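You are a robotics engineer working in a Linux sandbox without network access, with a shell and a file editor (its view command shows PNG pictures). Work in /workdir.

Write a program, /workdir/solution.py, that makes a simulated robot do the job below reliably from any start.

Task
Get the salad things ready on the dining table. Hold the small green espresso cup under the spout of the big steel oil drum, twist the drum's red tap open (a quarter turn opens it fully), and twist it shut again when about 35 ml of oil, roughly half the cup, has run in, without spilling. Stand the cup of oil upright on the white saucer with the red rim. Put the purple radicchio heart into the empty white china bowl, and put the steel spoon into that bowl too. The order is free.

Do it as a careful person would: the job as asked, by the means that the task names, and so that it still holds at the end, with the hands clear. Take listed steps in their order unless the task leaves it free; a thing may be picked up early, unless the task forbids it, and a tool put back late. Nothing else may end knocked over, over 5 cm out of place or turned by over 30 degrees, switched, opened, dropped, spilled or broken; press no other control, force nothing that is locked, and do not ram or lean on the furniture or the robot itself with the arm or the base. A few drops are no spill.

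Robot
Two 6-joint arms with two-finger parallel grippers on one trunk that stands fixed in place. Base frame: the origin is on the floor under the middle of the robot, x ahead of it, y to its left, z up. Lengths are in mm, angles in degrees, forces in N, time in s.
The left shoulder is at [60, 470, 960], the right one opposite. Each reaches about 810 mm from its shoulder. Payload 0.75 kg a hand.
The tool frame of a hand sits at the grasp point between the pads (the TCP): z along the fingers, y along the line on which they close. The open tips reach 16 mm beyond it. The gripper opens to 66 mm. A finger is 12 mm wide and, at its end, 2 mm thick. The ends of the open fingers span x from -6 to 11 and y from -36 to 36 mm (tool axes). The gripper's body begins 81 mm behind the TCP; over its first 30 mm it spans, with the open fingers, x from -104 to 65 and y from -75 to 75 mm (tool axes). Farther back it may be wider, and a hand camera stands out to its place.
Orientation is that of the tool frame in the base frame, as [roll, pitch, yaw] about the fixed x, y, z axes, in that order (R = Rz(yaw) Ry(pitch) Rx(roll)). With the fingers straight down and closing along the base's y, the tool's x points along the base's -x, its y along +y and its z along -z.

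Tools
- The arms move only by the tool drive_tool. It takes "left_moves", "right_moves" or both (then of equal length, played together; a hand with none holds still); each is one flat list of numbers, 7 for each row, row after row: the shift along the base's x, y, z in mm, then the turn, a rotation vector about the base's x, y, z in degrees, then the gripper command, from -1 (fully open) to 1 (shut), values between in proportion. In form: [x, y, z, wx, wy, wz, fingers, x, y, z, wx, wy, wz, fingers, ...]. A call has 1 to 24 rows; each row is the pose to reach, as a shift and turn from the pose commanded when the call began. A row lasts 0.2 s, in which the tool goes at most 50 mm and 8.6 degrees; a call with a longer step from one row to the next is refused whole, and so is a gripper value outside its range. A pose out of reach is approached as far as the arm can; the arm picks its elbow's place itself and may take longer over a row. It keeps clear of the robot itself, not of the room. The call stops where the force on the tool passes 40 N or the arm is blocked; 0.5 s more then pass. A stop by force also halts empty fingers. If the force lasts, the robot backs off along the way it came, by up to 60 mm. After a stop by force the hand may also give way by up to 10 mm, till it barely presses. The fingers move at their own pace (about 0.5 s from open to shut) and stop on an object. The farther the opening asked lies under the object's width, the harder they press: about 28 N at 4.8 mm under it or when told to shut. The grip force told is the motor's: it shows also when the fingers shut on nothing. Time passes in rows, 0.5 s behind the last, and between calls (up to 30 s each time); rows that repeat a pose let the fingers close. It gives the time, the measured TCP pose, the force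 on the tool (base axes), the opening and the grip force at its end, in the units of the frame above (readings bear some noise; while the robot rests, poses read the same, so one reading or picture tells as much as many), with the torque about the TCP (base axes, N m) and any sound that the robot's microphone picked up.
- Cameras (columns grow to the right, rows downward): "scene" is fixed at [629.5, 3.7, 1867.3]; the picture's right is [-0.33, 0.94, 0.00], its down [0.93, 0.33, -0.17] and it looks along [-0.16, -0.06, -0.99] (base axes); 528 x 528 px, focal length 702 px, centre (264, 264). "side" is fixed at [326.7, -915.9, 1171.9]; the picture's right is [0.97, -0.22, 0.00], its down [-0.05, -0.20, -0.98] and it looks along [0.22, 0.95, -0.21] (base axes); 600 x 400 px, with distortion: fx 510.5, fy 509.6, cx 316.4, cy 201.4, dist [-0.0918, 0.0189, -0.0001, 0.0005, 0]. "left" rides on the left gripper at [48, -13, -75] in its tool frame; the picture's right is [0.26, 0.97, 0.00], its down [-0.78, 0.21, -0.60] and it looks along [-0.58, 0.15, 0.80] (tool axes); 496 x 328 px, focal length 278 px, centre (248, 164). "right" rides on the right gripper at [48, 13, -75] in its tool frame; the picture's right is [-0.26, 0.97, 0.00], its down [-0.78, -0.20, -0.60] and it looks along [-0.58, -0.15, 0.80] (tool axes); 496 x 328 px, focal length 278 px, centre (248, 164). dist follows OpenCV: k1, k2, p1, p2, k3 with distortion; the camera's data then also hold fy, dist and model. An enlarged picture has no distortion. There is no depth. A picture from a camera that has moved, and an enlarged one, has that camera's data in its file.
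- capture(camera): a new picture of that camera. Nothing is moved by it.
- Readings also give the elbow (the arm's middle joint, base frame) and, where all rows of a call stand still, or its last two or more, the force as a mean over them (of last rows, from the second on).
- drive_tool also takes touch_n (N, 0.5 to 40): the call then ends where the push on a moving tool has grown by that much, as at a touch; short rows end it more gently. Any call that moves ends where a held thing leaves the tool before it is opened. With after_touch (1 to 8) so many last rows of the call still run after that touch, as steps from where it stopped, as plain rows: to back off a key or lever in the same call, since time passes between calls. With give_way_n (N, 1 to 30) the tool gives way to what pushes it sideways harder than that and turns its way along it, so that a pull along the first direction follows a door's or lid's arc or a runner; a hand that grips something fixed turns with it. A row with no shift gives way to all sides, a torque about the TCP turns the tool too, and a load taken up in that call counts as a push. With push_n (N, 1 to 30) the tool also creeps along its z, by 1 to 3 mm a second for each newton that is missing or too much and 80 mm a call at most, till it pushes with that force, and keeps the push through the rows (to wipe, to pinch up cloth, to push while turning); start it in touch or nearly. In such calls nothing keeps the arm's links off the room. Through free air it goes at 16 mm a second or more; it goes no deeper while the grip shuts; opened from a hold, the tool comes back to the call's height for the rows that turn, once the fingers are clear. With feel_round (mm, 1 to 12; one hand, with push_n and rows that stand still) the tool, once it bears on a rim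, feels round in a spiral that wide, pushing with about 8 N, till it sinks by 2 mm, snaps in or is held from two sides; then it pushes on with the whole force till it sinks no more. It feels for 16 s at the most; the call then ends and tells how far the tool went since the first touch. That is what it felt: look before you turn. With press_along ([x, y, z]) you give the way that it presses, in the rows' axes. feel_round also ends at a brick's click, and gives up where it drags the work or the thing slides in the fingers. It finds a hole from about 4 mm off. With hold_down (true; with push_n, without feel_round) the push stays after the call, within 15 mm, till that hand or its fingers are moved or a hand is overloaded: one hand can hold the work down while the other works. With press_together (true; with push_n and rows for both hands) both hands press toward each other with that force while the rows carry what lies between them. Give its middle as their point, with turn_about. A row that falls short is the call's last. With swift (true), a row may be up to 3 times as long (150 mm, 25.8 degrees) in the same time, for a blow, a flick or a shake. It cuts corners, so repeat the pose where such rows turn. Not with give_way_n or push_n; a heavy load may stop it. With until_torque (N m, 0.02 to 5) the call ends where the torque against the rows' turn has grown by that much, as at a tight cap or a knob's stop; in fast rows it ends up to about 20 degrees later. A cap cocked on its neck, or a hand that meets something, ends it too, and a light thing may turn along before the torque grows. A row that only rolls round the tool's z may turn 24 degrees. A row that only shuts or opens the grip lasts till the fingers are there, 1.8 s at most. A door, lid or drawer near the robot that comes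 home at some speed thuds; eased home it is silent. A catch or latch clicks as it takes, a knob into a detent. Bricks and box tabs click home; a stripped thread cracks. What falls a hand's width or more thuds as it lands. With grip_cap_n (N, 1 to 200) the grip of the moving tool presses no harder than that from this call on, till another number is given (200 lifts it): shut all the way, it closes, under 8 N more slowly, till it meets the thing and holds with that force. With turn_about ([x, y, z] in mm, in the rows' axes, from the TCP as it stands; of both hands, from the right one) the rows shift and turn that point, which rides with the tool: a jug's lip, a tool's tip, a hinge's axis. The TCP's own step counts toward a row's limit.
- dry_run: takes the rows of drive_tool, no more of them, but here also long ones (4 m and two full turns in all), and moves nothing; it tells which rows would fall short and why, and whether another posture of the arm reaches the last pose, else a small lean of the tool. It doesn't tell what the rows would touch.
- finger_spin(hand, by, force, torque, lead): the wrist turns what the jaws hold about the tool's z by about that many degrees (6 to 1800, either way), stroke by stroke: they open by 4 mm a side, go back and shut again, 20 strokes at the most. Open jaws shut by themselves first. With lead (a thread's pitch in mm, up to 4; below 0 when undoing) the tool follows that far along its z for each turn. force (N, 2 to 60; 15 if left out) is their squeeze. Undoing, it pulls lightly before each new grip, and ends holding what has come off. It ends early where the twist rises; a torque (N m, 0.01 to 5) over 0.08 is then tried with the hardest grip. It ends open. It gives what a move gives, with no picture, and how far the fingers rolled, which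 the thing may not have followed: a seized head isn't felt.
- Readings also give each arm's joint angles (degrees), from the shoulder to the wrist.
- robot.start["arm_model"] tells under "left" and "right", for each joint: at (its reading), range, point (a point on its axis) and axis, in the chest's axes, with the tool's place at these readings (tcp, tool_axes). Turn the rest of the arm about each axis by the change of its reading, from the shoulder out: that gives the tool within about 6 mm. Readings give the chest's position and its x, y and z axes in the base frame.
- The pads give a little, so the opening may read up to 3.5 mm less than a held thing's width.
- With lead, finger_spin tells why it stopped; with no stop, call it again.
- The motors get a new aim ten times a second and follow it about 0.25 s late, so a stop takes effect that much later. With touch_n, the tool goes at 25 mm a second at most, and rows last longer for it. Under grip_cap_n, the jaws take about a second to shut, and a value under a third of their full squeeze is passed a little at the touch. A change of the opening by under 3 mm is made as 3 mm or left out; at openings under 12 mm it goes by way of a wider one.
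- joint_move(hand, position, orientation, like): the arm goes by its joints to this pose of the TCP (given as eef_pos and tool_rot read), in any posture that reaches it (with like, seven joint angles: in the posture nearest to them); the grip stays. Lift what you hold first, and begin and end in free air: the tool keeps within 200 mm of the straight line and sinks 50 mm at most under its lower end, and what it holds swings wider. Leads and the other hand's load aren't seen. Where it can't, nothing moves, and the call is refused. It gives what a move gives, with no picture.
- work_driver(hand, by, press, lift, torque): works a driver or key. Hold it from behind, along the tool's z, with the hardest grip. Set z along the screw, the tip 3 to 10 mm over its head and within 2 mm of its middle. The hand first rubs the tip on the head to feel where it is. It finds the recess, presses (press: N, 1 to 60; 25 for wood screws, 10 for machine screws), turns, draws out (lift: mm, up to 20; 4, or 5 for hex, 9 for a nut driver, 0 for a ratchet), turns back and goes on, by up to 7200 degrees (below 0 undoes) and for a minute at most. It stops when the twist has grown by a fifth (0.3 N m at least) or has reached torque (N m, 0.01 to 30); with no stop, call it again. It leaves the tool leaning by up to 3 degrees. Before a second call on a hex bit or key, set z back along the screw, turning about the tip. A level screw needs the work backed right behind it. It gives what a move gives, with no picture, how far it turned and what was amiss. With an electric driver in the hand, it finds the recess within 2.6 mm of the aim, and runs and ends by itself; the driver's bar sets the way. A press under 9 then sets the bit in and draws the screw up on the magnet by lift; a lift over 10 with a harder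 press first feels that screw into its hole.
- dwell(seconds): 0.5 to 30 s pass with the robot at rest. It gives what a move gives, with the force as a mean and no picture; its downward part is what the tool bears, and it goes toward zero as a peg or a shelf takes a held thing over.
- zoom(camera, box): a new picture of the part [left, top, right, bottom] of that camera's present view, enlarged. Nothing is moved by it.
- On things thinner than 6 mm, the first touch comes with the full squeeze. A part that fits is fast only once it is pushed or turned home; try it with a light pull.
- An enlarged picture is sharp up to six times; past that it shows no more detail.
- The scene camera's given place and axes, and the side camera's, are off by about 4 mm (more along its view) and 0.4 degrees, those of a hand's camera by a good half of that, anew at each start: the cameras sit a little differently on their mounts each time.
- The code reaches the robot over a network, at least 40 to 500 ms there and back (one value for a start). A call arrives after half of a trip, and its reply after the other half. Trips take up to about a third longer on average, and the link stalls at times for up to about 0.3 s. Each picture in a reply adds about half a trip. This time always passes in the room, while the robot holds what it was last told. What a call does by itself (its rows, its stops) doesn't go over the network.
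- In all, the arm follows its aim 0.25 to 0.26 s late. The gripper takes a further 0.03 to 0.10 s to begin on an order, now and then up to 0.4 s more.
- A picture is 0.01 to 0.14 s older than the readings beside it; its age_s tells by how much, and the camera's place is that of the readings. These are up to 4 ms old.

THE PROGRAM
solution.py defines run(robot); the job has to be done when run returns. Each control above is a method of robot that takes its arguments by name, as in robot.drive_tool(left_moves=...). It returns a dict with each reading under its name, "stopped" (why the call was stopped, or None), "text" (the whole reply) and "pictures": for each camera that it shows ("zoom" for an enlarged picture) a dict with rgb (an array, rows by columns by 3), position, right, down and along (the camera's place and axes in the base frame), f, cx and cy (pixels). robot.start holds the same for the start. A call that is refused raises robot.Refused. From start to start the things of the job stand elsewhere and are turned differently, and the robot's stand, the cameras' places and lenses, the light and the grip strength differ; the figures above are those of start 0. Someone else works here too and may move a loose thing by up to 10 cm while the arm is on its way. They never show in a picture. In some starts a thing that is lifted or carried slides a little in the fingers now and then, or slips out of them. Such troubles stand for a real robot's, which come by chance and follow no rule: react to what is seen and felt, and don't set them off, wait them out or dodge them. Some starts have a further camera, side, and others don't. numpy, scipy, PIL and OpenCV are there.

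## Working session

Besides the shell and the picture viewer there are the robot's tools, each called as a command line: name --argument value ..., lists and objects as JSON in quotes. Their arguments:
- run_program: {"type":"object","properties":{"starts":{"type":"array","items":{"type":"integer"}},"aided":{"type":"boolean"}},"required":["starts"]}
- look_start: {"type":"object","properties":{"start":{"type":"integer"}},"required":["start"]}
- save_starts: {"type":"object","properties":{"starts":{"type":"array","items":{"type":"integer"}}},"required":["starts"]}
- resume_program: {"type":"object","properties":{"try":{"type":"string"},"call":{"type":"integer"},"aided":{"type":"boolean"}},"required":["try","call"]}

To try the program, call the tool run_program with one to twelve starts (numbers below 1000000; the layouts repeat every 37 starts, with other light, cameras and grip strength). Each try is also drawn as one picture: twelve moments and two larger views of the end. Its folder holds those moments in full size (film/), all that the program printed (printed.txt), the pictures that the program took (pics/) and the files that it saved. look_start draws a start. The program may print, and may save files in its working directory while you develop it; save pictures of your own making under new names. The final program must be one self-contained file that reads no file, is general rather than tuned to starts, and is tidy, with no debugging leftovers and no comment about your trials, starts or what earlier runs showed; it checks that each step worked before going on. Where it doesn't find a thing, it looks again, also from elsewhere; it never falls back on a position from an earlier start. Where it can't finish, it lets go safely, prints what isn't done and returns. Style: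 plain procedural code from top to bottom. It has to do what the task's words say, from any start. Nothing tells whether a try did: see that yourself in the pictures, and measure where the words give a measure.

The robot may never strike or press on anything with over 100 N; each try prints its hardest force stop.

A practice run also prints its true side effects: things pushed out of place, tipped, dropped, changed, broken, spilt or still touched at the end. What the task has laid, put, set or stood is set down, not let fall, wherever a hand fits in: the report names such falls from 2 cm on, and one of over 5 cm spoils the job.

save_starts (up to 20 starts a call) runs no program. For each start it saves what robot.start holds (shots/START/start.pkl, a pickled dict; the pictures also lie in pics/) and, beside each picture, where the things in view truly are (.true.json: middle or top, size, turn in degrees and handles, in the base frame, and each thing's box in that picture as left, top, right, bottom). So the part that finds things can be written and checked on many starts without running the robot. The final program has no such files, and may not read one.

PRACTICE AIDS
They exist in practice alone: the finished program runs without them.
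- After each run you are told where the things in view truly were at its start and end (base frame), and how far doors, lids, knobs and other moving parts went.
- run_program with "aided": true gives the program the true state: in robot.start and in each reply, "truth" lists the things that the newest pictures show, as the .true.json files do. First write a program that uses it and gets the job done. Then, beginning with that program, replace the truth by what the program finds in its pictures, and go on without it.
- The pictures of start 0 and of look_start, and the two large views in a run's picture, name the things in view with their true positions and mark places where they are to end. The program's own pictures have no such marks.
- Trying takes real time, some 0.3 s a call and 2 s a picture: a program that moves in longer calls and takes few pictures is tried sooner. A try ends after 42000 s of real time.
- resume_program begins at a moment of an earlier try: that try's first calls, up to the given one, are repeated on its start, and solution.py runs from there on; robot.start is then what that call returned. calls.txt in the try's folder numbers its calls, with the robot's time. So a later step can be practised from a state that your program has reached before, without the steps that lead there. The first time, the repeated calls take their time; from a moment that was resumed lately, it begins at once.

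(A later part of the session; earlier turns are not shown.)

```bash
cd /workdir && cut -c1-220 runs/026_start10/log.txt | head -260
```

```text
[4 4s] top lever [616.5 142.3 904.  223. ] q1.00 true [ 608.  142.  904. -135.    0.] err [ 8.5  0.3 -0. ]
[6 4s] top bowl [ 707.6 -149.   864.1    1. ] q0.85 true [ 700. -148.  864.  135.    0.] err [ 7.6 -1.   0.1]
[8 4s] top saucer [386.9  66.  803.1  -0.7] q1.00 true [379.  65. 803. -64.   0.] err [7.9 1.  0.1]
[10 4s] top radicchio [666.5  34.8 816.   52.7] q1.00 true [ 658.   35.  816. -135.    0.] err [ 8.5 -0.2  0. ]
[12 4s] top cup [474.6 201.9 816.    0.2] q1.00 true [467.8 197.2 816.  135.    0. ] err [6.8 4.7 0. ]
[14 4s] top spoon [494.8   2.5 799.   53.6] q0.88 true [487.   2. 799.  53.   0.] err [ 7.8  0.5 -0. ]
[15 4s] top spoon [494.8   2.4 799.   53.6] q0.90 true [487.   2. 799.  53.   0.] err [ 7.8  0.4 -0. ]
[16 18s]   r 21 at [435.4 -78.1 915.7] [54. 73.  1.] err [-0.1 -0.3  0.9] rot 0.4 gap 66.0 q [45. 29. 77.  3. 57. -9.] F [-13. -14.  -2.] sag [1.5 0.3] 
[17 19s]   r 5 at [440.9 -71.7 871.2] [53. 73. -0.] err [1.5 0.8 0.9] rot 0.4 gap 66.0 q [ 45.  34.  79.   3.  51. -10.] F [3. 4. 6.] sag [1.5 0.2] 
[18 19s] near spoon [487.4  -4.7 799.   54.2   5.2   4. ] q0.87 true [487.   2. 799.  53.   0.] err [ 0.4 -6.7 -0. ]
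[19 22s]   r 7 at [483.1 -11.  841.3] [72. 70. 19.] err [-1.2 -0.4 -1.2] rot 0.1 gap 33.0 q [ 44.  52.  52.  10.  60. -13.] F [-21. -20.   1.] sag [1.5 0.5] 
[20 24s]   r 6 at [484.2  -9.7 818.2] [73. 70. 19.] err [-0.1  0.9  0.7] rot 0.2 gap 33.0 q [ 44.  54.  52.  11.  57. -14.] F [3. 4. 6.] sag [1.5 0.5] 
[21 26s]   r 7 at [484.1  -9.6 809.2] [73. 70. 20.] err [-0.1  0.1 -1. ] rot 0.2 gap 33.0 q [ 44.  55.  52.  11.  56. -14.] F [-3. -4.  7.] sag [1.5 0.5] 
[22 28s]   r 5 at [484.6  -9.4 809.1] [73. 70. 20.] err [0.4 0.3 4.9] rot 0.2 gap 32.8 q [ 44.  55.  52.  11.  56. -14.] F [-5. -5. 10.] sag [1.5 0.5] 
[23 30s]   r 8 at [486.3  -8.3 809.2] [72. 70. 19.] err [ 2.1  1.4 11. ] rot 0.6 gap 32.6 q [ 44.  55.  52.  11.  55. -14.] F [-6. -8. 15.] sag [1.5 0.5] 
[24 31s]   r 2 at [486.1  -8.1 809.3] [72. 70. 19.] err [-0.2  0.2  0.1] rot 0.3 gap 33.0 q [ 44.  55.  52.  11.  56. -14.] F [-17. -16.   5.] sag [1.5 0.5] 
[24 31s] touch True
[25 32s]   r 3 at [486.1  -8.  808.7] [73. 70. 19.] err [-0.   0.1 -0.6] rot 0.1 gap 16.1 q [ 44.  55.  52.  12.  55. -14.] F [-15. -15.   3.] sag [1.5 0.5] 
[26 35s] grip spoon False 1.3 bias 0
[28 39s]   r 8 at [478.3 -19.5 888.3] [73. 70. 20.] err [-1.7  0.7 -4.9] rot 0.4 gap 34.3 q [ 44.  46.  53.  11.  64. -12.] F [ 0. -0. -9.] sag [1.5 0.5] 
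[30 46s]   r 25 at [ 368.6 -414.7 1070.1] [10. 53.  0.] err [-1.6  0.6 10.2] rot 1.7 gap 34.3 q [ 10. -31. 125.   0.  50.  -0.] F [12.  2.  5.] sag [0.9 0.2] 
[31 46s] top spoon [484.7   9.  799.   69.7] q0.89 true [477.   8. 799.  71.  17.] err [ 7.7  1.  -0. ]
[32 52s]   r 21 at [447.9 -87.4 907.4] [72. 73.  2.] err [-1.7 -1.8 -6.3] rot 0.9 gap 34.3 q [ 42.  31.  76.  10.  59. -32.] F [-16. -15.  -1.] sag [1.1 0.5] 
[33 54s]   r 5 at [453.  -78.2 868.8] [70. 73.  0.] err [ 1.   1.  -0.4] rot 0.2 gap 66.0 q [ 42.  35.  76.  10.  53. -33.] F [4. 2. 6.] sag [1.4 0.2] 
[34 54s] near spoon [477.6   3.  799.   69.4  -0.4  13. ] q0.94 true [477.   8. 799.  71.  17.] err [ 0.6 -5.  -0. ]
[35 57s]   r 7 at [475.3  -7.5 841.8] [112.  73.  45.] err [-0.4  0.5 -3. ] rot 0.2 gap 33.0 q [ 43.  66.  23.  16.  85. -25.] F [8. 5. 4.] sag [1.6 0.2] 
[36 58s]   r 4 at [476.6  -6.3 829.2] [112.  73.  44.] err [ 0.2 -1.2 -0.1] rot 0.1 gap 33.0 q [ 43.  67.  23.  16.  84. -25.] F [-15. -16.   3.] sag [1.6 0.2] 
[37 60s]   r 7 at [475.8  -5.7 819.6] [111.  73.  44.] err [-0.8  0.6 -1.6] rot 0.3 gap 33.0 q [ 43.  67.  25.  16.  82. -26.] F [-0.  0.  3.] sag [1.6 0.2] 
[38 62s]   r 5 at [474.9  -6.  813.1] [112.  73.  44.] err [-1.7  0.3 -2.1] rot 0.2 gap 33.0 q [ 43.  67.  27.  16.  80. -26.] F [-5. -5.  3.] sag [1.6 0.2] 
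[39 64s]   r 5 at [476.2  -4.8 811.3] [111.  72.  44.] err [-0.4  1.5  2.1] rot 0.5 gap 34.8 q [ 43.  67.  27.  16.  80. -26.] F [-24. -24.   5.] sag [1.6 0.2] 
[40 66s]   r 7 at [477.9  -4.7 810.9] [110.  72.  43.] err [1.3 1.6 7.7] rot 0.6 gap 34.1 q [ 43.  68.  26.  16.  80. -26.] F [14. 12. 14.] sag [1.6 0.2] 
[41 67s]   r 2 at [477.9  -4.7 811. ] [110.  72.  43.] err [-0.   0.   0.1] rot 0.1 gap 34.1 q [ 43.  67.  26.  16.  80. -26.] F [10.  8. 12.] sag [1.6 0.2] 
[41 67s] touch True
[42 68s]   r 3 at [480.3  -5.5 809.2] [108.  72.  41.] err [ 2.4 -0.8 -1.8] rot 0.5 gap 15.4 q [ 43.  67.  27.  16.  79. -26.] F [10.  8.  7.] sag [1.6 0.2] 
[43 71s] grip spoon True 7.3 bias [-2.4 -8.8  1. ]
[44 73s]   r 6 at [480.9 -13.3 855.9] [111.  73.  44.] err [-1.8  0.4 -7.1] rot 0.8 gap 7.3 q [ 42.  66.  21.  16.  87. -25.] F [-2. -1. -9.] sag [1.6 0.2] 
[45 77s] STOPPED drive_tool stopped in row 13 (right hand): the force on the tool passed its limit at 40 N (the readings are from after the stop); the commanded pose is now the measured one
[45 77s]   r 33 at [536.8 -35.3 913.6] [78. 67. 48.] err [-124.   113.2  -20.6] rot 99.6 gap 7.3 q [38. 57. 28. 15. 77.  6.] F [-27. -21.  -5.] sag [1.6 0.2] STOP
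[46 80s] STOPPED drive_tool stopped in row 13 (right hand): the force on the tool passed its limit at 40 N (the readings are from after the stop); the commanded pose is now the measured one
[46 80s]   r 47 at [557.7 -49.1 900.8] [72. 65. 57.] err [-103.1   99.4  -33.4] rot 84.6 gap 7.3 q [36. 57. 32. 15. 72. 18.] F [17. 12.  2.] sag [1.6 0.2] STOP
[47 83s] STOPPED drive_tool stopped in row 11 (right hand): the force on the tool passed its limit at 40 N (the readings are from after the stop); the commanded pose is now the measured one
[47 83s]   r 77 at [559.4 -51.4 899.5] [71. 65. 59.] err [-101.4   97.1  -34.7] rot 82.0 gap 7.3 q [36. 56. 33. 15. 71. 21.] F [18. 12.  4.] sag [1.6 0.2] STOP
[49 87s]   r 7 at [552.  -66.6 963.1] [74. 67. 61.] err [ -1.7   0.6 -14.4] rot 1.5 gap 34.1 q [35. 55. 23. 14. 84. 23.] F [-15. -10.  -7.] sag [1.6 0.2] 
[51 94s]   r 30 at [ 366.6 -416.1 1067. ] [10. 54. -1.] err [-3.6 -0.8  7.1] rot 1.2 gap 34.1 q [ 10. -31. 125.   0.  50.  -1.] F [12.  1.  7.] sag [0.9 0.2] 
[52 94s] top bowl [ 707.7 -149.1  864.1    0.6] q0.82 true [ 700. -148.  864.  135.    0.] err [ 7.7 -1.1  0.1]
[53 94s] in bowl spoon False None {'name': 'spoon', 'centre': [564.0, -29.0, 799.0], 'size': [189.0, 39.0, 18.0], 'yaw': -4.0, 'tilt': 7, 'foot_top_z': [788.0, 810.0], 'handles': [[538.0, -27.0, 799.0]]}
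[55 94s] top spoon [573.  -27.8 799.  356.1] q0.94 true [564. -29. 799.  -4.   7.] err [ 9.   1.2 -0. ]
[58 111s]   r 34 at [547.  -38.9 946.1] [   2.   52. -172.] err [-1.  -0.3 -9.9] rot 0.9 gap 34.1 q [  49.   47.   46.  -30.   63. -117.] F [-20. -24.  -5.] sag [1.1 0.8] 
[59 113s]   r 5 at [562.1 -37.2 908.8] [   3.   52. -172.] err [-0.5  0.6 -4.6] rot 0.4 gap 66.0 q [  48.   52.   45.  -31.   59. -116.] F [-8. -7.  2.] sag [1.3 0.8] 
[60 113s] near spoon [570.5 -32.4 799.  354.9  -2.3   3.3] q0.89 true [564. -29. 799.  -4.   7.] err [ 6.5 -3.4 -0. ]
[61 115s]   r 6 at [560.3 -34.1 840.4] [  -2.   55. -176.] err [-1.4 -2.5 -2. ] rot 0.4 gap 33.9 q [  49.   60.   40.  -31.   60. -114.] F [-18. -23.   3.] sag [0.9 0.8] 
[62 117s]   r 6 at [560.7 -33.9 810.5] [  -3.   55. -177.] err [-1.  -2.3 -6.9] rot 0.9 gap 33.9 q [  49.   63.   40.  -32.   58. -113.] F [-20. -23.   4.] sag [0.9 0.8] 
[63 119s]   r 7 at [561.3 -34.6 806.1] [  -3.   54. -177.] err [ 0.6 -0.7  3.6] rot 0.9 gap 34.5 q [  49.   63.   41.  -33.   56. -111.] F [-3. -0. 12.] sag [0.9 0.8] 
[64 121s]   r 7 at [561.7 -33.6 806. ] [  -3.   54. -177.] err [1.  0.3 9.5] rot 1.2 gap 35.0 q [  49.   63.   41.  -33.   57. -111.] F [-25. -25.  14.] sag [0.9 0.8] 
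[65 122s]   r 2 at [561.8 -33.6 806.1] [  -3.   54. -177.] err [0.1 0.  0.1] rot 0.2 gap 34.3 q [  49.   63.   41.  -34.   56. -111.] F [ -9. -11.   8.] sag [0.9 0.8] 
[65 122s] touch True
[66 123s]   r 3 at [562.8 -33.7 805.4] [  -3.   53. -177.] err [ 1.  -0.1  0.2] rot 0.5 gap 15.8 q [  49.   63.   41.  -34.   56. -111.] F [-21. -23.   8.] sag [0.9 0.8] 
[67 125s] grip spoon True 5.5 bias [-0.3 -5.9 -1.7]
[68 127s]   r 6 at [543.5 -32.9 850.5] [  -4.   53. -178.] err [ -1.1  -0.3 -11.6] rot 0.7 gap 5.5 q [  51.   56.   47.  -34.   59. -110.] F [20. 24. -6.] sag [0.9 0.8] 
[72 143s]   r 59 at [ 676.4 -194.8  938.4] [12. 55. 89.] err [ 0.8  0.9 -3.5] rot 0.7 gap 5.5 q [ 26.  49.  43. -10.  55. 107.] F [-8. -4.  3.] sag [0.9 0.8] 
[73 143s] top bowl [ 711.  -148.2  864.1    1.3] q0.87 true [ 700. -148.  864.  135.    0.] err [11.  -0.2  0.1]
[74 146s]   r 13 at [ 698.7 -191.1  852.6] [11. 56. 88.] err [-1.9 -0.1 -8.2] rot 0.8 gap 5.5 q [ 26.  61.  36. -11.  50. 107.] F [-32. -16.   1.] sag [0.9 0.8] 
[76 151s]   r 8 at [ 674.  -194.6  925.1] [11. 56. 88.] err [-0.7  0.8 -9.2] rot 0.8 gap 34.3 q [ 27.  49.  44. -10.  54. 107.] F [31. 15. -1.] sag [0.9 0.8] 
[78 158s]   r 31 at [ 368.5 -414.4 1067.7] [11. 54.  0.] err [-1.7  0.9  7.8] rot 0.8 gap 34.3 q [ 10. -31. 124.   0.  51.  -0.] F [11.  4.  4.] sag [0.9 0.3] 
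[79 158s] top bowl [ 705.9 -156.1  864.1   -0.2] q0.88 true [ 698. -156.  864.  130.    0.] err [ 7.9 -0.1  0.1]
[80 158s] in bowl spoon True [ 706.3 -194.7  840.1   77.   -32.1    6. ] {'name': 'spoon', 'centre': [698.0, -197.0, 844.0], 'size': [189.0, 39.0, 18.0], 'yaw': 77.0, 'tilt': 32, 'foot_top_z': [785.0, 902.0], 'handles': 
[81 158s] top saucer [386.8  66.  803.1  -0.6] q0.99 true [379.  65. 803. -64.   0.] err [7.8 1.  0.1]
[82 158s] top cup [474.4 201.7 816.1  -0.3] q1.00 true [467.8 197.2 816.  135.    0. ] err [6.6 4.5 0.1]
[83 158s] top radicchio [666.2  38.  816.   39.9] q1.00 true [ 657.   39.  816. -146.    0.] err [ 9.2 -1.   0. ]
[85 170s]   r 27 at [593.4 -27.8 873.8] [ 39.  24. -37.] err [ -1.8  -1.4 -10.3] rot 1.1 gap 34.3 q [ 40.  47.  77.   5. -10. -42.] F [-14. -13.   6.] sag [1.3 0.5] 
[86 172s]   r 5 at [612.7 -11.  843.3] [ 39.  23. -37.] err [-1.8 -0.4 -3.3] rot 0.7 gap 66.0 q [ 40.  55.  67.   4.  -9. -41.] F [-20. -13.   6.] sag [1.3 0.7] 
[87 172s] near radicchio [656.5  38.8 808.9  40.    0.   -0. ] q1.02 true [ 657.   39.  816. -146.    0.] err [-0.5 -0.2 -7.1]
[88 173s]   r 4 at [627.2  10.1 828. ] [ 39.  23. -37.] err [ 0.2 -2.1 -2.9] rot 0.5 gap 66.0 q [ 41.  63.  55.  14.  -5. -51.] F [-22. -11.   8.] sag [1.3 0.8] 
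[89 173s] near radicchio [658.   40.8 809.3  40.3   0.   -0. ] q1.00 true [ 657.   39.  816. -146.    0.] err [ 1.   1.8 -6.7]
[90 175s]   r 7 at [638.5  22.8 822.8] [ 40.  23. -37.] err [-5.5 -5.8 -1.3] rot 0.3 gap 66.0 q [ 41.  68.  46.  27.  -1. -64.] F [-20.  -0.  13.] sag [1.3 0.8] 
[91 178s] grip radicchio True 47.1 bias [-15.5  -5.2  -7.2]
[92 181s] STOPPED drive_tool stopped in row 4 (right hand): the held thing left the tool; the commanded pose is now the measured one
[92 181s]   r 6 at [617.1  -0.1 858.3] [ 40.  22. -37.] err [  3.2  -2.  -14.6] rot 0.6 gap 22.0 q [ 40.  56.  63.   6.  -7. -43.] F [-0.  1.  1.] sag [1.3 0.8] STOP
[93 182s]   r 4 at [613.9   0.5 864.9] [ 40.  23. -37.] err [ 0.  -1.4 -8. ] rot 0.6 gap 0.0 q [ 40.  55.  64.   0.  -5. -37.] F [ 17.  15. -10.] sag [1.3 0.8] 
[95 188s]   r 8 at [577.5 -30.2 931.1] [ 41.  24. -37.] err [-0.5 -0.4 -4.6] rot 0.3 gap 66.0 q [ 40.  39.  80.  -3.  -5. -34.] F [17. 14. -7.] sag [1.3 0.8] 
[97 194s]   r 25 at [ 368.6 -415.5 1067.9] [11. 53.  1.] err [-1.6 -0.2  8. ] rot 1.7 gap 66.0 q [ 10. -31. 125.   1.  50.  -0.] F [12.  4.  4.] sag [0.9 0.7] 
[98 194s] top bowl [ 705.9 -156.1  864.2   -0.5] q0.88 true [ 698. -156.  864.  130.    0.] err [ 7.9 -0.1  0.2]
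[99 194s] in bowl radicchio False None {'name': 'radicchio heart', 'centre': [659.0, 36.0, 816.0], 'size': [60.0, 75.0, 52.0], 'yaw': 157.0, 'tilt': 0, 'foot_top_z': [790.0, 842.0]}
[101 194s] top radicchio [667.7  35.8 816.   72.8] q1.00 true [ 659.   36.  816. -113.    0.] err [ 8.7 -0.2  0. ]
[103 204s]   r 27 at [593.5 -27.6 874.1] [ 39.  24. -37.] err [ -2.5   0.1 -10.1] rot 1.1 gap 66.0 q [ 40.  47.  76.   7. -10. -43.] F [-14. -13.   6.] sag [1.3 0.8] 
[104 205s]   r 5 at [614.6 -11.9 843.3] [ 39.  23. -36.] err [-0.9  0.2 -3.4] rot 0.7 gap 66.0 q [ 40.  56.  66.   4.  -8. -40.] F [-19. -14.   6.] sag [1.4 0.8] 
[105 205s] near radicchio [657.4  36.2 809.2  73.1   0.    0. ] q1.00 true [ 659.   36.  816. -113.    0.] err [-1.6  0.2 -6.8]
[106 207s]   r 4 at [627.4   8.9 828.1] [ 39.  23. -36.] err [-0.3 -0.9 -3.1] rot 0.5 gap 66.0 q [ 40.  62.  55.  14.  -5. -50.] F [-22. -11.   9.] sag [1.5 0.8] 
[107 207s] near radicchio [659.2  39.2 809.7  73.4   0.    0. ] q1.00 true [ 658.   36.  816. -113.    0.] err [ 1.2  3.2 -6.3]
[108 209s]   r 7 at [641.2  29.  822.4] [ 41.  23. -36.] err [-3.7  1.9 -2.1] rot 1.0 gap 66.0 q [ 41.  70.  41.  16.   2. -52.] F [-26.  -6.  12.] sag [1.5 0.8] 
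[109 212s] grip radicchio True 52.8 bias [-13.    1.1  -8.4]
[110 214s]   r 6 at [617.2   6.5 863. ] [ 41.  24. -36.] err [-0.8  0.2 -8.9] rot 1.0 gap 52.8 q [ 41.  56.  60.   1.  -2. -37.] F [ 25.  18. -10.] sag [1.5 0.8] 
[112 221s]   r 22 at [ 644.8 -148.6  923.7] [24. 59. 24.] err [-0.7  0.1 -2.9] rot 0.7 gap 52.8 q [30. 49. 44. -4. 56. 31.] F [-20. -11.  -2.] sag [1.2 0.8] 
[113 221s] top bowl [ 708.6 -157.1  864.2    0.8] q0.91 true [ 698. -156.  864.  130.    0.] err [10.6 -1.1  0.2]
[114 224s]   r 13 at [ 665.5 -139.3  849. ] [24. 59. 25.] err [-0.6  0.9  4.4] rot 0.9 gap 52.8 q [30. 60. 37. -4. 52. 32.] F [-27. -15.   7.] sag [1.2 0.8] 
[116 229s]   r 8 at [ 642.9 -148.   921.2] [25. 60. 25.] err [ -1.8   0.1 -10.3] rot 1.1 gap 65.8 q [30. 49. 44. -3. 57. 31.] F [26. 14. -1.] sag [1.2 0.8] 
[118 235s]   r 25 at [ 367.4 -414.7 1066.1] [11. 54.  1.] err [-2.8  0.6  6.2] rot 1.2 gap 65.8 q [ 10. -31. 125.   1.  50.  -0.] F [12.  3.  6.] sag [0.9 0.7] 
[119 235s] top bowl [ 704.7 -156.6  864.2   -0.4] q0.86 true [ 697. -156.  864.  130.    0.] err [ 7.7 -0.6  0.2]
[120 235s] in bowl radicchio True [ 671.5 -139.1  824.2   25.4    3.5   16.4] {'name': 'radicchio heart', 'centre': [665.0, -140.0, 828.0], 'size': [60.0, 75.0, 52.0], 'yaw': 85.0, 'tilt': 66, 'foot_top_z': [777.0, 878.0
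[121 235s] top saucer [386.5  65.9 803.2   1. ] q0.97 true [379.  65. 803. -64.   0.] err [7.5 0.9 0.2]
[122 235s] top lever [617.2 144.5 904.  224. ] q1.00 true [ 608.  142.  904. -135.    0.] err [ 9.2  2.5 -0. ]
[123 235s] top cup [474.6 201.9 816.1   0.2] q1.00 true [467.8 197.2 816.  135.    0. ] err [6.8 4.7 0.1]
[125 243s]   l 27 at [397.6 218.  893.6] [-13.  30.  -1.] err [ 1.5 -1.8  1.5] rot 0.6 gap 66.0 q [ 52.  10. 138.  60. -39. -32.] F [2. 2. 6.] sag [1.6 0.3] 
[126 244s]   l 5 at [418.3 213.9 854.1] [-13.  30.  -1.] err [ 0.2 -0.9  0.9] rot 0.6 gap 66.0 q [ 49.  19. 135.  50. -41. -22.] F [-8.  6.  8.] sag [1.5 0.3] 
[127 244s] near cup [468.3 212.7 818.3 138.   -1.    1.6] q0.87 true [467.8 197.2 816.  135.    0. ] err [ 0.5 15.5  2.3]
[128 246s]   l 4 at [441.3 217.4 844.5] [-14.  31.  -2.] err [-0.7 -2.   0.2] rot 0.4 gap 66.0 q [ 44.  22. 131.  45. -38. -20.] F [-8.  4.  6.] sag [1.6 0.3] 
[129 246s] near cup [471.6 211.3 817.5 138.   -1.7  -0.9] q0.75 true [467.8 197.2 816.  135.    0. ] err [ 3.8 14.1  1.5]
[130 249s]   l 8 at [469.8 210.3 832.3] [-14.  29.  -2.] err [ 0.4 -1.9  0.8] rot 0.3 gap 66.0 q [ 42.  28. 126.  40. -40. -17.] F [-8.  6.  7.] sag [1.6 0.3] 
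< truncated lines 109-157 >
...0.0, -3.8, 0.69, -0.74, -0.72] F [ -2. -21.   5.] tap 0.0 [608.0, 142.0, 902.0]
[177 327s]   swivel r [ -2.6 -17.3 -29.8 -29.8 -29.8 -29.8 -29.8 -29.8 -29.8 -29.8 -29.8 -14.2  -0.6   8.9  16.4  16.4] -> -1.5 at [583.  134.7 971.1] gap 26.2 dq [-0.14, 0.49, 0.0, -1.63, -0.01, 0.77, 0.18] F [-0.  4. -
[178 328s]   swivel r [-1.6 13.4 25.4 25.4] -> 1.1 at [581.1 136.4 976.3] gap 25.7 dq [0.11, 0.59, 0.0, -2.75, -0.46, -0.18, 0.31] F [ -3. -24.   4.] tap 0.0 [608.0, 142.0, 902.0]
[179 329s]   swivel r [-2.6 -2.6 -2.6] -> -16.0 at [594.2 125.4 976. ] gap 37.8 dq [-1.19, 0.64, 0.0, -2.47, 0.24, 0.69, -0.18] F [1. 4. 0.] tap 0.0 [608.0, 142.0, 902.0]
[180 331s]   r 16 at [592.8 103.4 948. ] [  47.   12. -180.] err [36.  18.8 42. ] rot 3.2 gap 37.8 q [ 47.  62.  39. 149.  -1.  31.] F [  1.  10. -10.] sag [2.1 0.2] 
[181 333s]   r 8 at [598.  105.8 975.8] [  46.    9. -180.] err [ 0.4 58.6 14.7] rot 19.3 gap 37.8 q [ 47.  62.  35. 156.  -2.  25.] F [  1. -15.   2.] sag [2.1 0.2] 
[181 333s] twist 8 True
[182 333s] top lever [617.4 144.1 904.  224.9] q1.04 true [ 608.  142.  904. -135.    0.] err [ 9.4  2.1 -0. ]
[184 333s] near cup [596.7 149.  837.6   0.    3.1  -2.4] q0.67 true [600.3 141.4 820.  119.    0. ] err [-3.7  7.6 17.6]
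[184 333s] OIL 0.0 [597.  149.8 836.6   0.    3.8  -2.8] elev 63 {'name': 'espresso cup', 'centre': [595.0, 151.0, 820.0], 'size': [77.0, 55.0, 52.0], 'yaw': 119.0, 'tilt': 0, 'foot_top_z': [794.0, 846.0]}
[185 333s] top cup [613.5 142.1 819.   -1.9] q0.22 true [600.3 141.4 820.  119.    0. ] err [13.2  0.7 -1. ]
[185 333s] cup offset inf
[186 335s]   r 8 at [ 602.9  119.1 1010.9] [  43.    3. -179.] err [ 45.2  55.6 -33.4] rot 7.4 gap 65.8 q [ 49.  71.  16. 136.  -8.  45.] F [  5. -11.  14.] sag [2.1 0.2] 
[188 341s]   swivel l [ -1.4  -5.  -10.4 -16.7 -23.3 -29.6 -35.  -38.6 -40.  -40. ] -> -38.4 at [584.6 120.5 839.8] gap 53.0 dq [3.42, -0.03, 0.0, 0.01, -0.81, -0.08, 0.63] F [-2.  2. -3.] tap 0.0 [608.0, 142.0, 902.0]
[189 343s]   l 7 at [585.  118.4 835.8] [-35.  27.  -2.] err [ 0.4 -2.1  4. ] rot 0.6 gap 52.8 q [ 34.  42.  94.  -3. -19.   4.] F [-10.   9.   6.] sag [1.8 0.2] 
[190 346s]   l 8 at [586.1 118.3 835.3] [-34.  27.  -2.] err [ 1.5 -2.2  9.5] rot 1.1 gap 52.8 q [ 34.  42.  94.  -2. -20.   4.] F [-12.   7.   9.] sag [1.8 0.2] 
[191 347s]   l 2 at [586.3 118.3 835.3] [-34.  27.  -2.] err [ 0.2 -0.  -0. ] rot 0.0 gap 52.8 q [ 33.  42.  94.  -2. -20.   4.] F [-6.  4.  6.] sag [1.8 0.2] 
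[191 347s] touch True
[193 350s]   l 7 at [555.4 139.2 894.9] [-34.  26.  -2.] err [-0.5  0.1  0.4] rot 0.3 gap 65.8 q [ 33.  30. 104.  -2. -17.   4.] F [12. -9. -9.] sag [1.8 0.2] 
[194 355s]   l 21 at [ 367.   415.1 1066.8] [-11.  53.  -0.] err [-3.2 -0.2  6.9] rot 1.8 gap 65.8 q [ 10. -32. 125.   1.  50.  -1.] F [12. -4.  4.] sag [0.9 0.4] 
[195 355s] top lever [616.4 142.1 904.  223.5] q1.00 true [ 608.  142.  904. -135.    0.] err [ 8.4  0.1 -0. ]
[197 355s] top cup [587.5 113.2 816.    0.6] q0.85 true [579.6 109.  817.  115.    0. ] err [ 7.8  4.2 -1. ]
[198 361s]   l 21 at [518.2 156.2 886.5] [-32.  31.  -0.] err [-1.1  0.3 -5.6] rot 0.9 gap 65.8 q [ 35.  25. 112.   9. -16.  -7.] F [-10.   8.   7.] sag [1.2 0.4] 
[199 362s]   l 5 at [538.  143.1 850.6] [-33.  30.  -0.] err [-0.3 -0.9 -2.5] rot 0.5 gap 65.8 q [ 35.  33. 107.   7. -19.  -5.] F [-10.   6.   7.] sag [1.4 0.4] 
[200 362s] near cup [585.2 123.6 820.8 120.   -2.5   0.7] q0.72 true [579.6 109.  817.  115.    0. ] err [ 5.6 14.6  3.8]
[201 364s]   l 4 at [560.8 136.8 844.5] [-34.  29.  -3.] err [-1.2 -2.6 -1.3] rot 0.3 gap 65.8 q [ 34.  37. 101.  -0. -19.   3.] F [-12.   6.   6.] sag [1.5 0.3] 
[202 364s] near cup [586.4 121.6 821.2 120.   -2.5  -3.5] q0.80 true [579.6 109.  817.  115.    0. ] err [ 6.8 12.6  4.2]
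[203 366s]   l 8 at [584.6 123.8 833.7] [-32.  26.  -0.] err [ 0.7  0.5 -1.3] rot 0.3 gap 65.8 q [ 34.  42.  95.   3. -22.  -2.] F [-11.   8.   8.] sag [1.5 0.3] 
[204 369s] grip cup True 52.8 bias [-0.4  8.7  4.5]
[205 371s]   l 7 at [584.1 123.3 852.5] [-32.  26.  -0.] err [-1.3  0.3 -8. ] rot 0.5 gap 52.8 q [ 34.  40.  96.   4. -19.  -3.] F [ 14. -10. -12.] sag [2.  0.3] 
[206 374s]   l 11 at [555.6 183.9 861.8] [-30.  25.  -1.] err [-0.4 -0.6  1.3] rot 0.3 gap 52.8 q [ 30.  32. 111.  -1. -27.   1.] F [ 12.  -9. -11.] sag [1.9 0.3] 
[207 376s]   l 5 at [555.8 183.5 849.8] [-30.  25.  -1.] err [ 0.2 -0.4  2. ] rot 0.5 gap 52.8 q [ 30.  34. 111.  -1. -29.   1.] F [-9.  4.  7.] sag [1.8 0.4] 
[208 378s]   l 7 at [556.9 183.  843.3] [-30.  25.  -1.] err [ 1.1 -0.5  1.5] rot 0.1 gap 52.8 q [ 30.  35. 110.  -1. -30.   1.] F [-9.  6.  7.] sag [1.8 0.4] 
[209 380s]   l 6 at [556.3 183.6 837.6] [-30.  25.  -0.] err [0.5 0.1 1.8] rot 0.2 gap 52.8 q [ 30.  35. 110.  -1. -30.   1.] F [2. 2. 6.] sag [1.8 0.4] 
[210 382s]   l 6 at [556.8 181.7 834.2] [-31.  24.  -1.] err [ 1.  -1.8  4.4] rot 0.8 gap 52.8 q [ 30.  36. 110.  -2. -32.   2.] F [-10.   3.   8.] sag [1.8 0.4] 
[211 384s]   l 8 at [558.8 180.8 833.6] [-31.  23.  -1.] err [ 3.  -2.7  9.8] rot 1.4 gap 52.8 q [ 30.  37. 110.  -1. -33.   1.] F [-11.   6.  11.] sag [1.8 0.4] 
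[212 385s]   l 2 at [559.  180.7 833.6] [-31.  24.  -0.] err [ 0.2 -0.1  0. ] rot 0.2 gap 52.8 q [ 30.  37. 109.  -2. -33.   1.] F [-7.  6.  5.] sag [1.8 0.4] 
[212 385s] touch True
[214 386s] top cup [564.5 172.1 816.    1. ] q0.97 true [557.  167.2 816.  117.    1. ] err [7.5 4.9 0. ]
[215 390s] grip cup True 52.8 bias [-3.5  7.5  3.4]
[216 391s]   l 4 at [559.5 180.4 839.6] [-31.  24.  -1.] err [ 0.2 -0.2 -1.8] rot 0.2 gap 52.8 q [ 30.  36. 109.  -2. -32.   2.] F [  9.  -4. -13.] sag [2.  0.3] 
[217 394s]   l 11 at [582.7 121.4 842.1] [-34.  23.  -1.] err [1.3 1.5 2.7] rot 0.2 gap 52.8 q [ 34.  42.  96.  -0. -24.   1.] F [-14.   9.   6.] sag [1.8 0.3] 
[218 395s]   l 5 at [581.3 119.1 837.5] [-34.  24.  -1.] err [-0.1 -0.8  1.1] rot 0.1 gap 52.8 q [ 34.  42.  96.   0. -24.   0.] F [-9.  7.  8.] sag [1.7 0.3] 
[219 396s]   l 2 at [579.3 118.8 835.8] [-34.  24.  -1.] err [-0.6 -1.2  0.4] rot 0.6 gap 52.8 q [ 34.  42.  96.  -1. -25.   1.] F [ 3. -2.  4.] sag [1.7 0.3] 
[220 399s]   swivel l [ 1.4  5.  10.4 16.7 23.3 29.6 35.  38.6 40.  40. ] -> 38.0 at [599.5 151.  835.3] gap 52.8 dq [-3.64, 0.03, 0.0, -0.0, -1.25, 0.07, 1.04] F [-1. -1. -2.] tap 0.0 [608.0, 142.0, 902.0]
[221 399s] top cup [604.7 140.8 819.   -2.9] q0.90 true [595.8 136.1 818.  116.    1. ] err [8.9 4.6 1. ]
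[221 399s] cup offset 5.4
[221 399s] slant [ 3.5 15. ]
[224 408s]   r 25 at [578.1  49.7 962.2] [ 47.  16. 180.] err [-0.3 -0.7 -2.9] rot 0.8 gap 65.8 q [ 45.  47.  63. 157.   5.  22.] F [-10. -20.   4.] sag [1.5 0.5] 
[225 408s] top cup [605.6 141.5 819.   -2.5] q0.89 true [596.8 137.1 819.  116.    1. ] err [8.8 4.3 0. ]
[225 408s] cup offset 4.4
[226 410s]   r 6 at [583.5  73.4 947.3] [  47.   15. -180.] err [ 0.9 -1.6 -2.8] rot 0.5 gap 53.9 q [ 46.  53.  54. 155.   3.  25.] F [ -5. -16.   6.] sag [1.6 0.6] 
[227 410s] near lever [617.1 158.3 910.3 226.5   0.    0. ] q0.94 true [ 608.  142.  904. -135.    0.] err [ 9.1 16.3  6.3]
[228 412s]   r 9 at [582.2 121.6 943.6] [  47.   15. -180.] err [ 0.3 -0.3 -1.9] rot 0.3 gap 53.9 q [ 49.  66.  30. 168.  -9.  13.] F [-13. -31.   5.] sag [1.7 0.5] 
[229 412s] near lever [612.5 146.5 914.3 224.9   2.9  -0.2] q1.00 true [ 608.  142.  904. -135.    0.] err [ 4.5  4.5 10.3]
[230 414s]   r 4 at [576.4 111.7 943.1] [  47.   16. -180.] err [-0.2  0.9 -5. ] rot 0.6 gap 53.9 q [ 49.  61.  40. 159.  -5.  22.] F [  7.  29. -11.] sag [2.1 0.2] 
[232 418s]   r 7 at [575.9 109.8 935.6] [ 47.  16. 180.] err [-0.1 -1.6  0.7] rot 0.3 gap 5.9 q [ 49.  61.  42. 148.  -3.  33.] F [-1. -3.  5.] sag [2.1 0.2] 
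[233 420s]   r 6 at [573.4 112.2 930.4] [ 47.  15. 180.] err [-2.6  0.8  1.5] rot 0.2 gap 5.9 q [ 49.  61.  42. 143.  -3.  37.] F [ -1. -14.  11.] sag [2.1 0.2] 
[234 422s]   r 6 at [574.6 112.  924.3] [ 47.  15. 180.] err [-1.4  0.6  1.4] rot 0.3 gap 5.9 q [ 49.  62.  42. 140.  -2.  40.] F [ -1. -10.  10.] sag [2.1 0.2] 
[235 424s]   r 6 at [575.2 112.2 922.9] [  47.   15. -180.] err [-0.7  0.8  6.1] rot 0.4 gap 6.2 q [ 49.  62.  41. 133.  -2.  47.] F [-1. -6.  9.] sag [2.1 0.2] 
[236 425s]   r 2 at [575.1 112.5 923. ] [  47.   15. -180.] err [-0.1  0.3  0.1] rot 0.1 gap 5.9 q [ 49.  62.  41. 131.  -2.  50.] F [-0. -0.  2.] sag [2.1 0.2] 
[236 425s] touch True
[237 426s]   r 5 at [574.4 113.2 937.5] [  47.   14. -180.] err [-0.7  0.7  0.5] rot 0.5 gap 5.9 q [ 49.  61.  41. 140.  -3.  41.] F [  1.  15. -15.] sag [2.1 0.2] 
[238 427s]   r 7 at [566.9 104.9 932.3] [  48.   16. -179.] err [11.  20.7 -3.3] rot 1.8 gap 22.0 q [ 49.  58.  48. 138.  -0.  42.] F [  1.  18. -17.] sag [2.1 0.2] 
[238 427s] felt [614.3 148.5 906.4 223.5   0.    0. ] scene [616.4 142.1 904.  223.5   0.    0. ] true [ 608.  142.  904. -135.    0.    0.]
[239 427s] top cup [606.9 142.1 819.   -2.9] q0.89 true [597.8 137.1 820.  116.    1. ] err [ 9.1  5.  -1. ]
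[239 427s] cup offset 3.2
[240 432s]   r 8 at [567.8 104.5 905. ] [  49.   16. -179.] err [11.9 20.3 -2.6] rot 2.0 gap 38.1 q [ 48.  61.  48. 176.   2.   5.] F [19. 28. -8.] sag [2.1 0.2] 
[241 433s]   r 2 at [569.5 110.2 923.5] [ 49.  15. 178.] err [ 1.2  5.1 15.9] rot 2.3 gap 38.1 q [ 49.  60.  45. 174.   1.   5.] F [ -8. -20.  -0.] sag [2.1 0.2] 
[242 434s]   r 2 at [569.5 108.1 918.6] [ 48.  17. 178.] err [ 3.1  1.4 11. ] rot 0.4 gap 38.1 q [ 49.  60.  45. 174.  -1.   4.] F [-11. -17.  -0.] sag [2.1 0.2] 
[243 435s]   r 2 at [572.5 105.6 919.1] [ 48.  18. 178.] err [ 5.2 -0.  11.5] rot 0.6 gap 38.1 q [ 48.  60.  44. 172.  -3.   6.] F [-10. -21.  -0.] sag [2.1 0.2] 
[244 436s]   r 2 at [573.3 104.4 917. ] [ 47.  19. 178.] err [3.1 1.4 9.4] rot 0.5 gap 38.1 q [ 48.  61.  44. 168.  -5.  10.] F [ -8. -19.  -1.] sag [2.1 0.2] 
[245 437s]   r 5 at [581.7 114.6 904.2] [ 47.  17. 180.] err [ 4.1  1.1 -3. ] rot 1.2 gap 38.1 q [ 49.  67.  36. 157.  -5.  24.] F [ -2. -25.  11.] sag [2.1 0.2] 
[246 438s]   r 2 at [586.  119.3 927.5] [ 46.  15. 180.] err [ 3.8  4.1 19.9] rot 1.0 gap 38.1 q [ 49.  68.  30. 163.  -8.  17.] F [ -7. -25.   5.] sag [2.1 0.2] 
[247 439s]   r 2 at [587.9 118.2 930.2] [ 46.  16. 180.] err [ 4.6  2.  22.6] rot 1.3 gap 38.1 q [ 49.  68.  28. 165. -11.  15.] F [-11. -27.   4.] sag [2.1 0.2] 
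[248 440s]   r 2 at [589.6 117.4 933.6] [ 45.  18. 180.] err [ 4.7  2.6 25.9] rot 1.5 gap 38.1 q [ 49.  69.  24. 167. -15.  14.] F [-15. -29.   4.] sag [2.1 0.2] 
[249 441s]   r 2 at [590.7 115.6 932.6] [ 45.  19. 180.] err [ 4.3  1.9 24.9] rot 1.6 gap 38.1 q [ 49.  70.  21. 167. -18.  13.] F [-14. -25.   3.] sag [2.1 0.2] 
[250 443s]   swivel r [ 1.  11.5 19.  19. ] -> -0.6 at [591.3 115.3 934. ] gap 26.2 dq [0.01, 0.75, 0.0, -2.03, 0.36, -1.69, -0.6] F [-12. -22.   4.] tap 0.0 [608.0, 142.0, 902.0]
[251 448s]   swivel r [ -4.6 -22.5 -37.  -37.  -37.  -37.  -37.  -37.  -37.  -37.  -37.  -37.  -37.  -37.  -37.  -37.  -37.  -37.  -37.  -18.8  -2.6   6.9  14.4  14.4] -> -6.6 at [595.7 111.3 932.8] gap 26.2 dq [-0.43, 0
[252 450s]   swivel r [-3.6 11.4 23.4 23.4] -> 2.8 at [588.7 117.6 932.3] gap 26.2 dq [0.19, 0.14, 0.0, -0.22, 0.25, -0.06, -0.51] F [2. 3. 2.] tap 0.0 [608.0, 142.0, 902.0]
[253 451s]   swivel r [-4.6 -4.6 -4.6] -> -23.1 at [607.7  99.9 930.1] gap 38.1 dq [-1.63, 0.47, 0.0, -0.59, -0.43, -0.35, 0.19] F [5. 7. 3.] tap 0.0 [608.0, 142.0, 902.0]
[254 453s]   r 11 at [591.3  82.  899.6] [ 45.  19. 180.] err [35.4 -2.2 -8. ] rot 4.9 gap 38.1 q [ 47.  61.  46. 140.  -3.  40.] F [  3.  20. -17.] sag [2.1 0.2] 
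[255 455s]   r 10 at [626.3  75.9 920.2] [ 43.  20. 179.] err [ 30.6  29.4 -42.5] rot 22.1 gap 45.1 q [ 44.  68.  27. 175. -16.   4.] F [16. 19. -1.] sag [2.1 0.2] 
[255 455s] twist 16 True
[256 455s] top lever [617.5 144.5 904.  225.9] q1.02 true [ 608.   142.   904.  -134.6    0. ] err [ 9.5  2.5 -0. ]
[257 456s]   r 13 at [627.9  76.8 929.1] [ 42.  22. 178.] err [70.9 -6.2 21.5] rot 8.3 gap 65.1 q [ 45.  71.  19. 172. -22.   7.] F [4. 4. 4.] sag [2.1 0.2] 
[258 458s]   r 2 at [627.3  76.4 923.4] [ 42.  22. 178.] err [ 2.1  2.2 15.8] rot 2.3 gap 38.1 q [ 45.  70.  21. 172. -20.   7.] F [7. 7. 3.] sag [1.8 0.2] 
[259 459s]   r 2 at [625.7  76.9 917.3] [ 42.  22. 178.] err [0.5 2.6 9.7] rot 1.2 gap 38.1 q [ 45.  70.  22. 173. -21.   6.] F [-15. -16.   3.] sag [1.8 0.2] 
[260 460s]   r 2 at [626.1  76.6 917.1] [ 42.  23. 178.] err [1.7 1.  9.5] rot 1.1 gap 38.1 q [ 45.  71.  21. 173. -21.   6.] F [-18. -22.   4.] sag [2.  0.2] 
[261 461s]   r 2 at [626.5  77.1 919.8] [ 42.  22. 178.] err [ 1.7  1.8 12.2] rot 1.3 gap 38.1 q [ 45.  71.  20. 173. -21.   6.] F [-17. -20.   2.] sag [2.1 0.2] 
[262 464s]   r 12 at [603.8  91.3 899.1] [ 45.  16. 180.] err [ 25.  -21.   -8.2] rot 2.2 gap 36.5 q [ 46.  66.  38. 152.  -2.  27.] F [  3. -10.  -2.] sag [2.1 0.2] 
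[263 465s]   r 2 at [608.2  93.9 918.2] [ 45.  13. 180.] err [ 2.9  1.  10.6] rot 1.6 gap 38.1 q [ 46.  66.  36. 152.  -2.  28.] F [  1. -16.   8.] sag [2.1 0.2] 
[264 466s]   r 2 at [608.9  93.8 920.5] [ 45.  13. 179.] err [ 2.4  1.7 12.9] rot 1.5 gap 38.1 q [ 46.  66.  35. 151.  -2.  28.] F [ 0. -4.  3.] sag [2.1 0.2] 
[265 467s]   r 2 at [608.9  93.8 920.4] [ 45.  13. 179.] err [ 2.1  2.1 12.8] rot 1.5 gap 38.1 q [ 46.  66.  35. 151.  -2.  28.] F [-0. -5.  4.] sag [2.1 0.2] 
[266 468s]   r 2 at [608.9  93.8 920.2] [ 45.  13. 179.] err [ 2.   2.1 12.6] rot 1.5 gap 38.1 q [ 46.  66.  35. 151.  -2.  28.] F [ 0. -5.  4.] sag [2.1 0.2] 
[267 469s]   swivel r [ 2.7 13.2 20.7 20.7] -> 7.1 at [606.  101.  921.2] gap 25.5 dq [0.55, 1.37, 0.0, -2.5, 2.47, -0.45, -2.47] F [  2. -16.   7.] tap -0.0 [606.0, 144.0, 902.0]
[268 470s]   swivel r [3.1 3.1 3.1] -> -2.0 at [612.6  94.7 921.5] gap 38.3 dq [-0.15, 1.37, 0.0, -2.54, 5.73, -0.41, -5.88] F [ -0. -19.  10.] tap -0.0 [608.0, 143.0, 903.0]
[269 472s]   r 11 at [572.7  86.3 893.5] [  48.   15. -180.] err [ 16.8   2.1 -14.1] rot 1.0 gap 38.5 q [ 47.  59.  54. 174.   8.   6.] F [22. 26. -9.] sag [2.1 0.2] 
[270 475s]   r 11 at [611.6  49.9 946.4] [  66.   15. -180.] err [ 15.9   3.4 -16.3] rot 0.9 gap 63.6 q [36. 60. 41. 79. 29. 95.] F [-6. -2. -6.] sag [2.1 0.2] 
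[271 475s] top lever [616.4 146.6 904.  232.4] q1.02 true [ 608.   144.   904.  -127.5    0. ] err [ 8.4  2.6 -0. ]
[272 479s]   r 13 at [576.8  81.1 891.8] [  48.   15. -180.] err [ 16.7   1.4 -15.8] rot 0.8 gap 39.8 q [ 47.  59.  55. 172.   8.   8.] F [2. 0. 1.] sag [2.1 0.2] 
[273 480s] STOPPED drive_tool stopped in row 2 (right hand): the force on the tool passed its limit at 40 N (the readings are from after the stop); the commanded pose is now the measured one
[273 480s]   r 2 at [585.8  89.4 890.8] [  49.   14. -179.] err [  5.2   4.3 -16.9] rot 1.4 gap 40.5 q [ 46.  62.  48. 158.   7.  22.] F [ 8. 14. -7.] sag [2.1 0.2] STOP
[274 481s]   r 2 at [588.7  91.2 901.1] [ 48.  13. 180.] err [-0.7 -1.9 -6.6] rot 1.2 gap 37.4 q [ 46.  62.  47. 159.   7.  20.] F [-1. -8. -4.] sag [2.1 0.6] 
```

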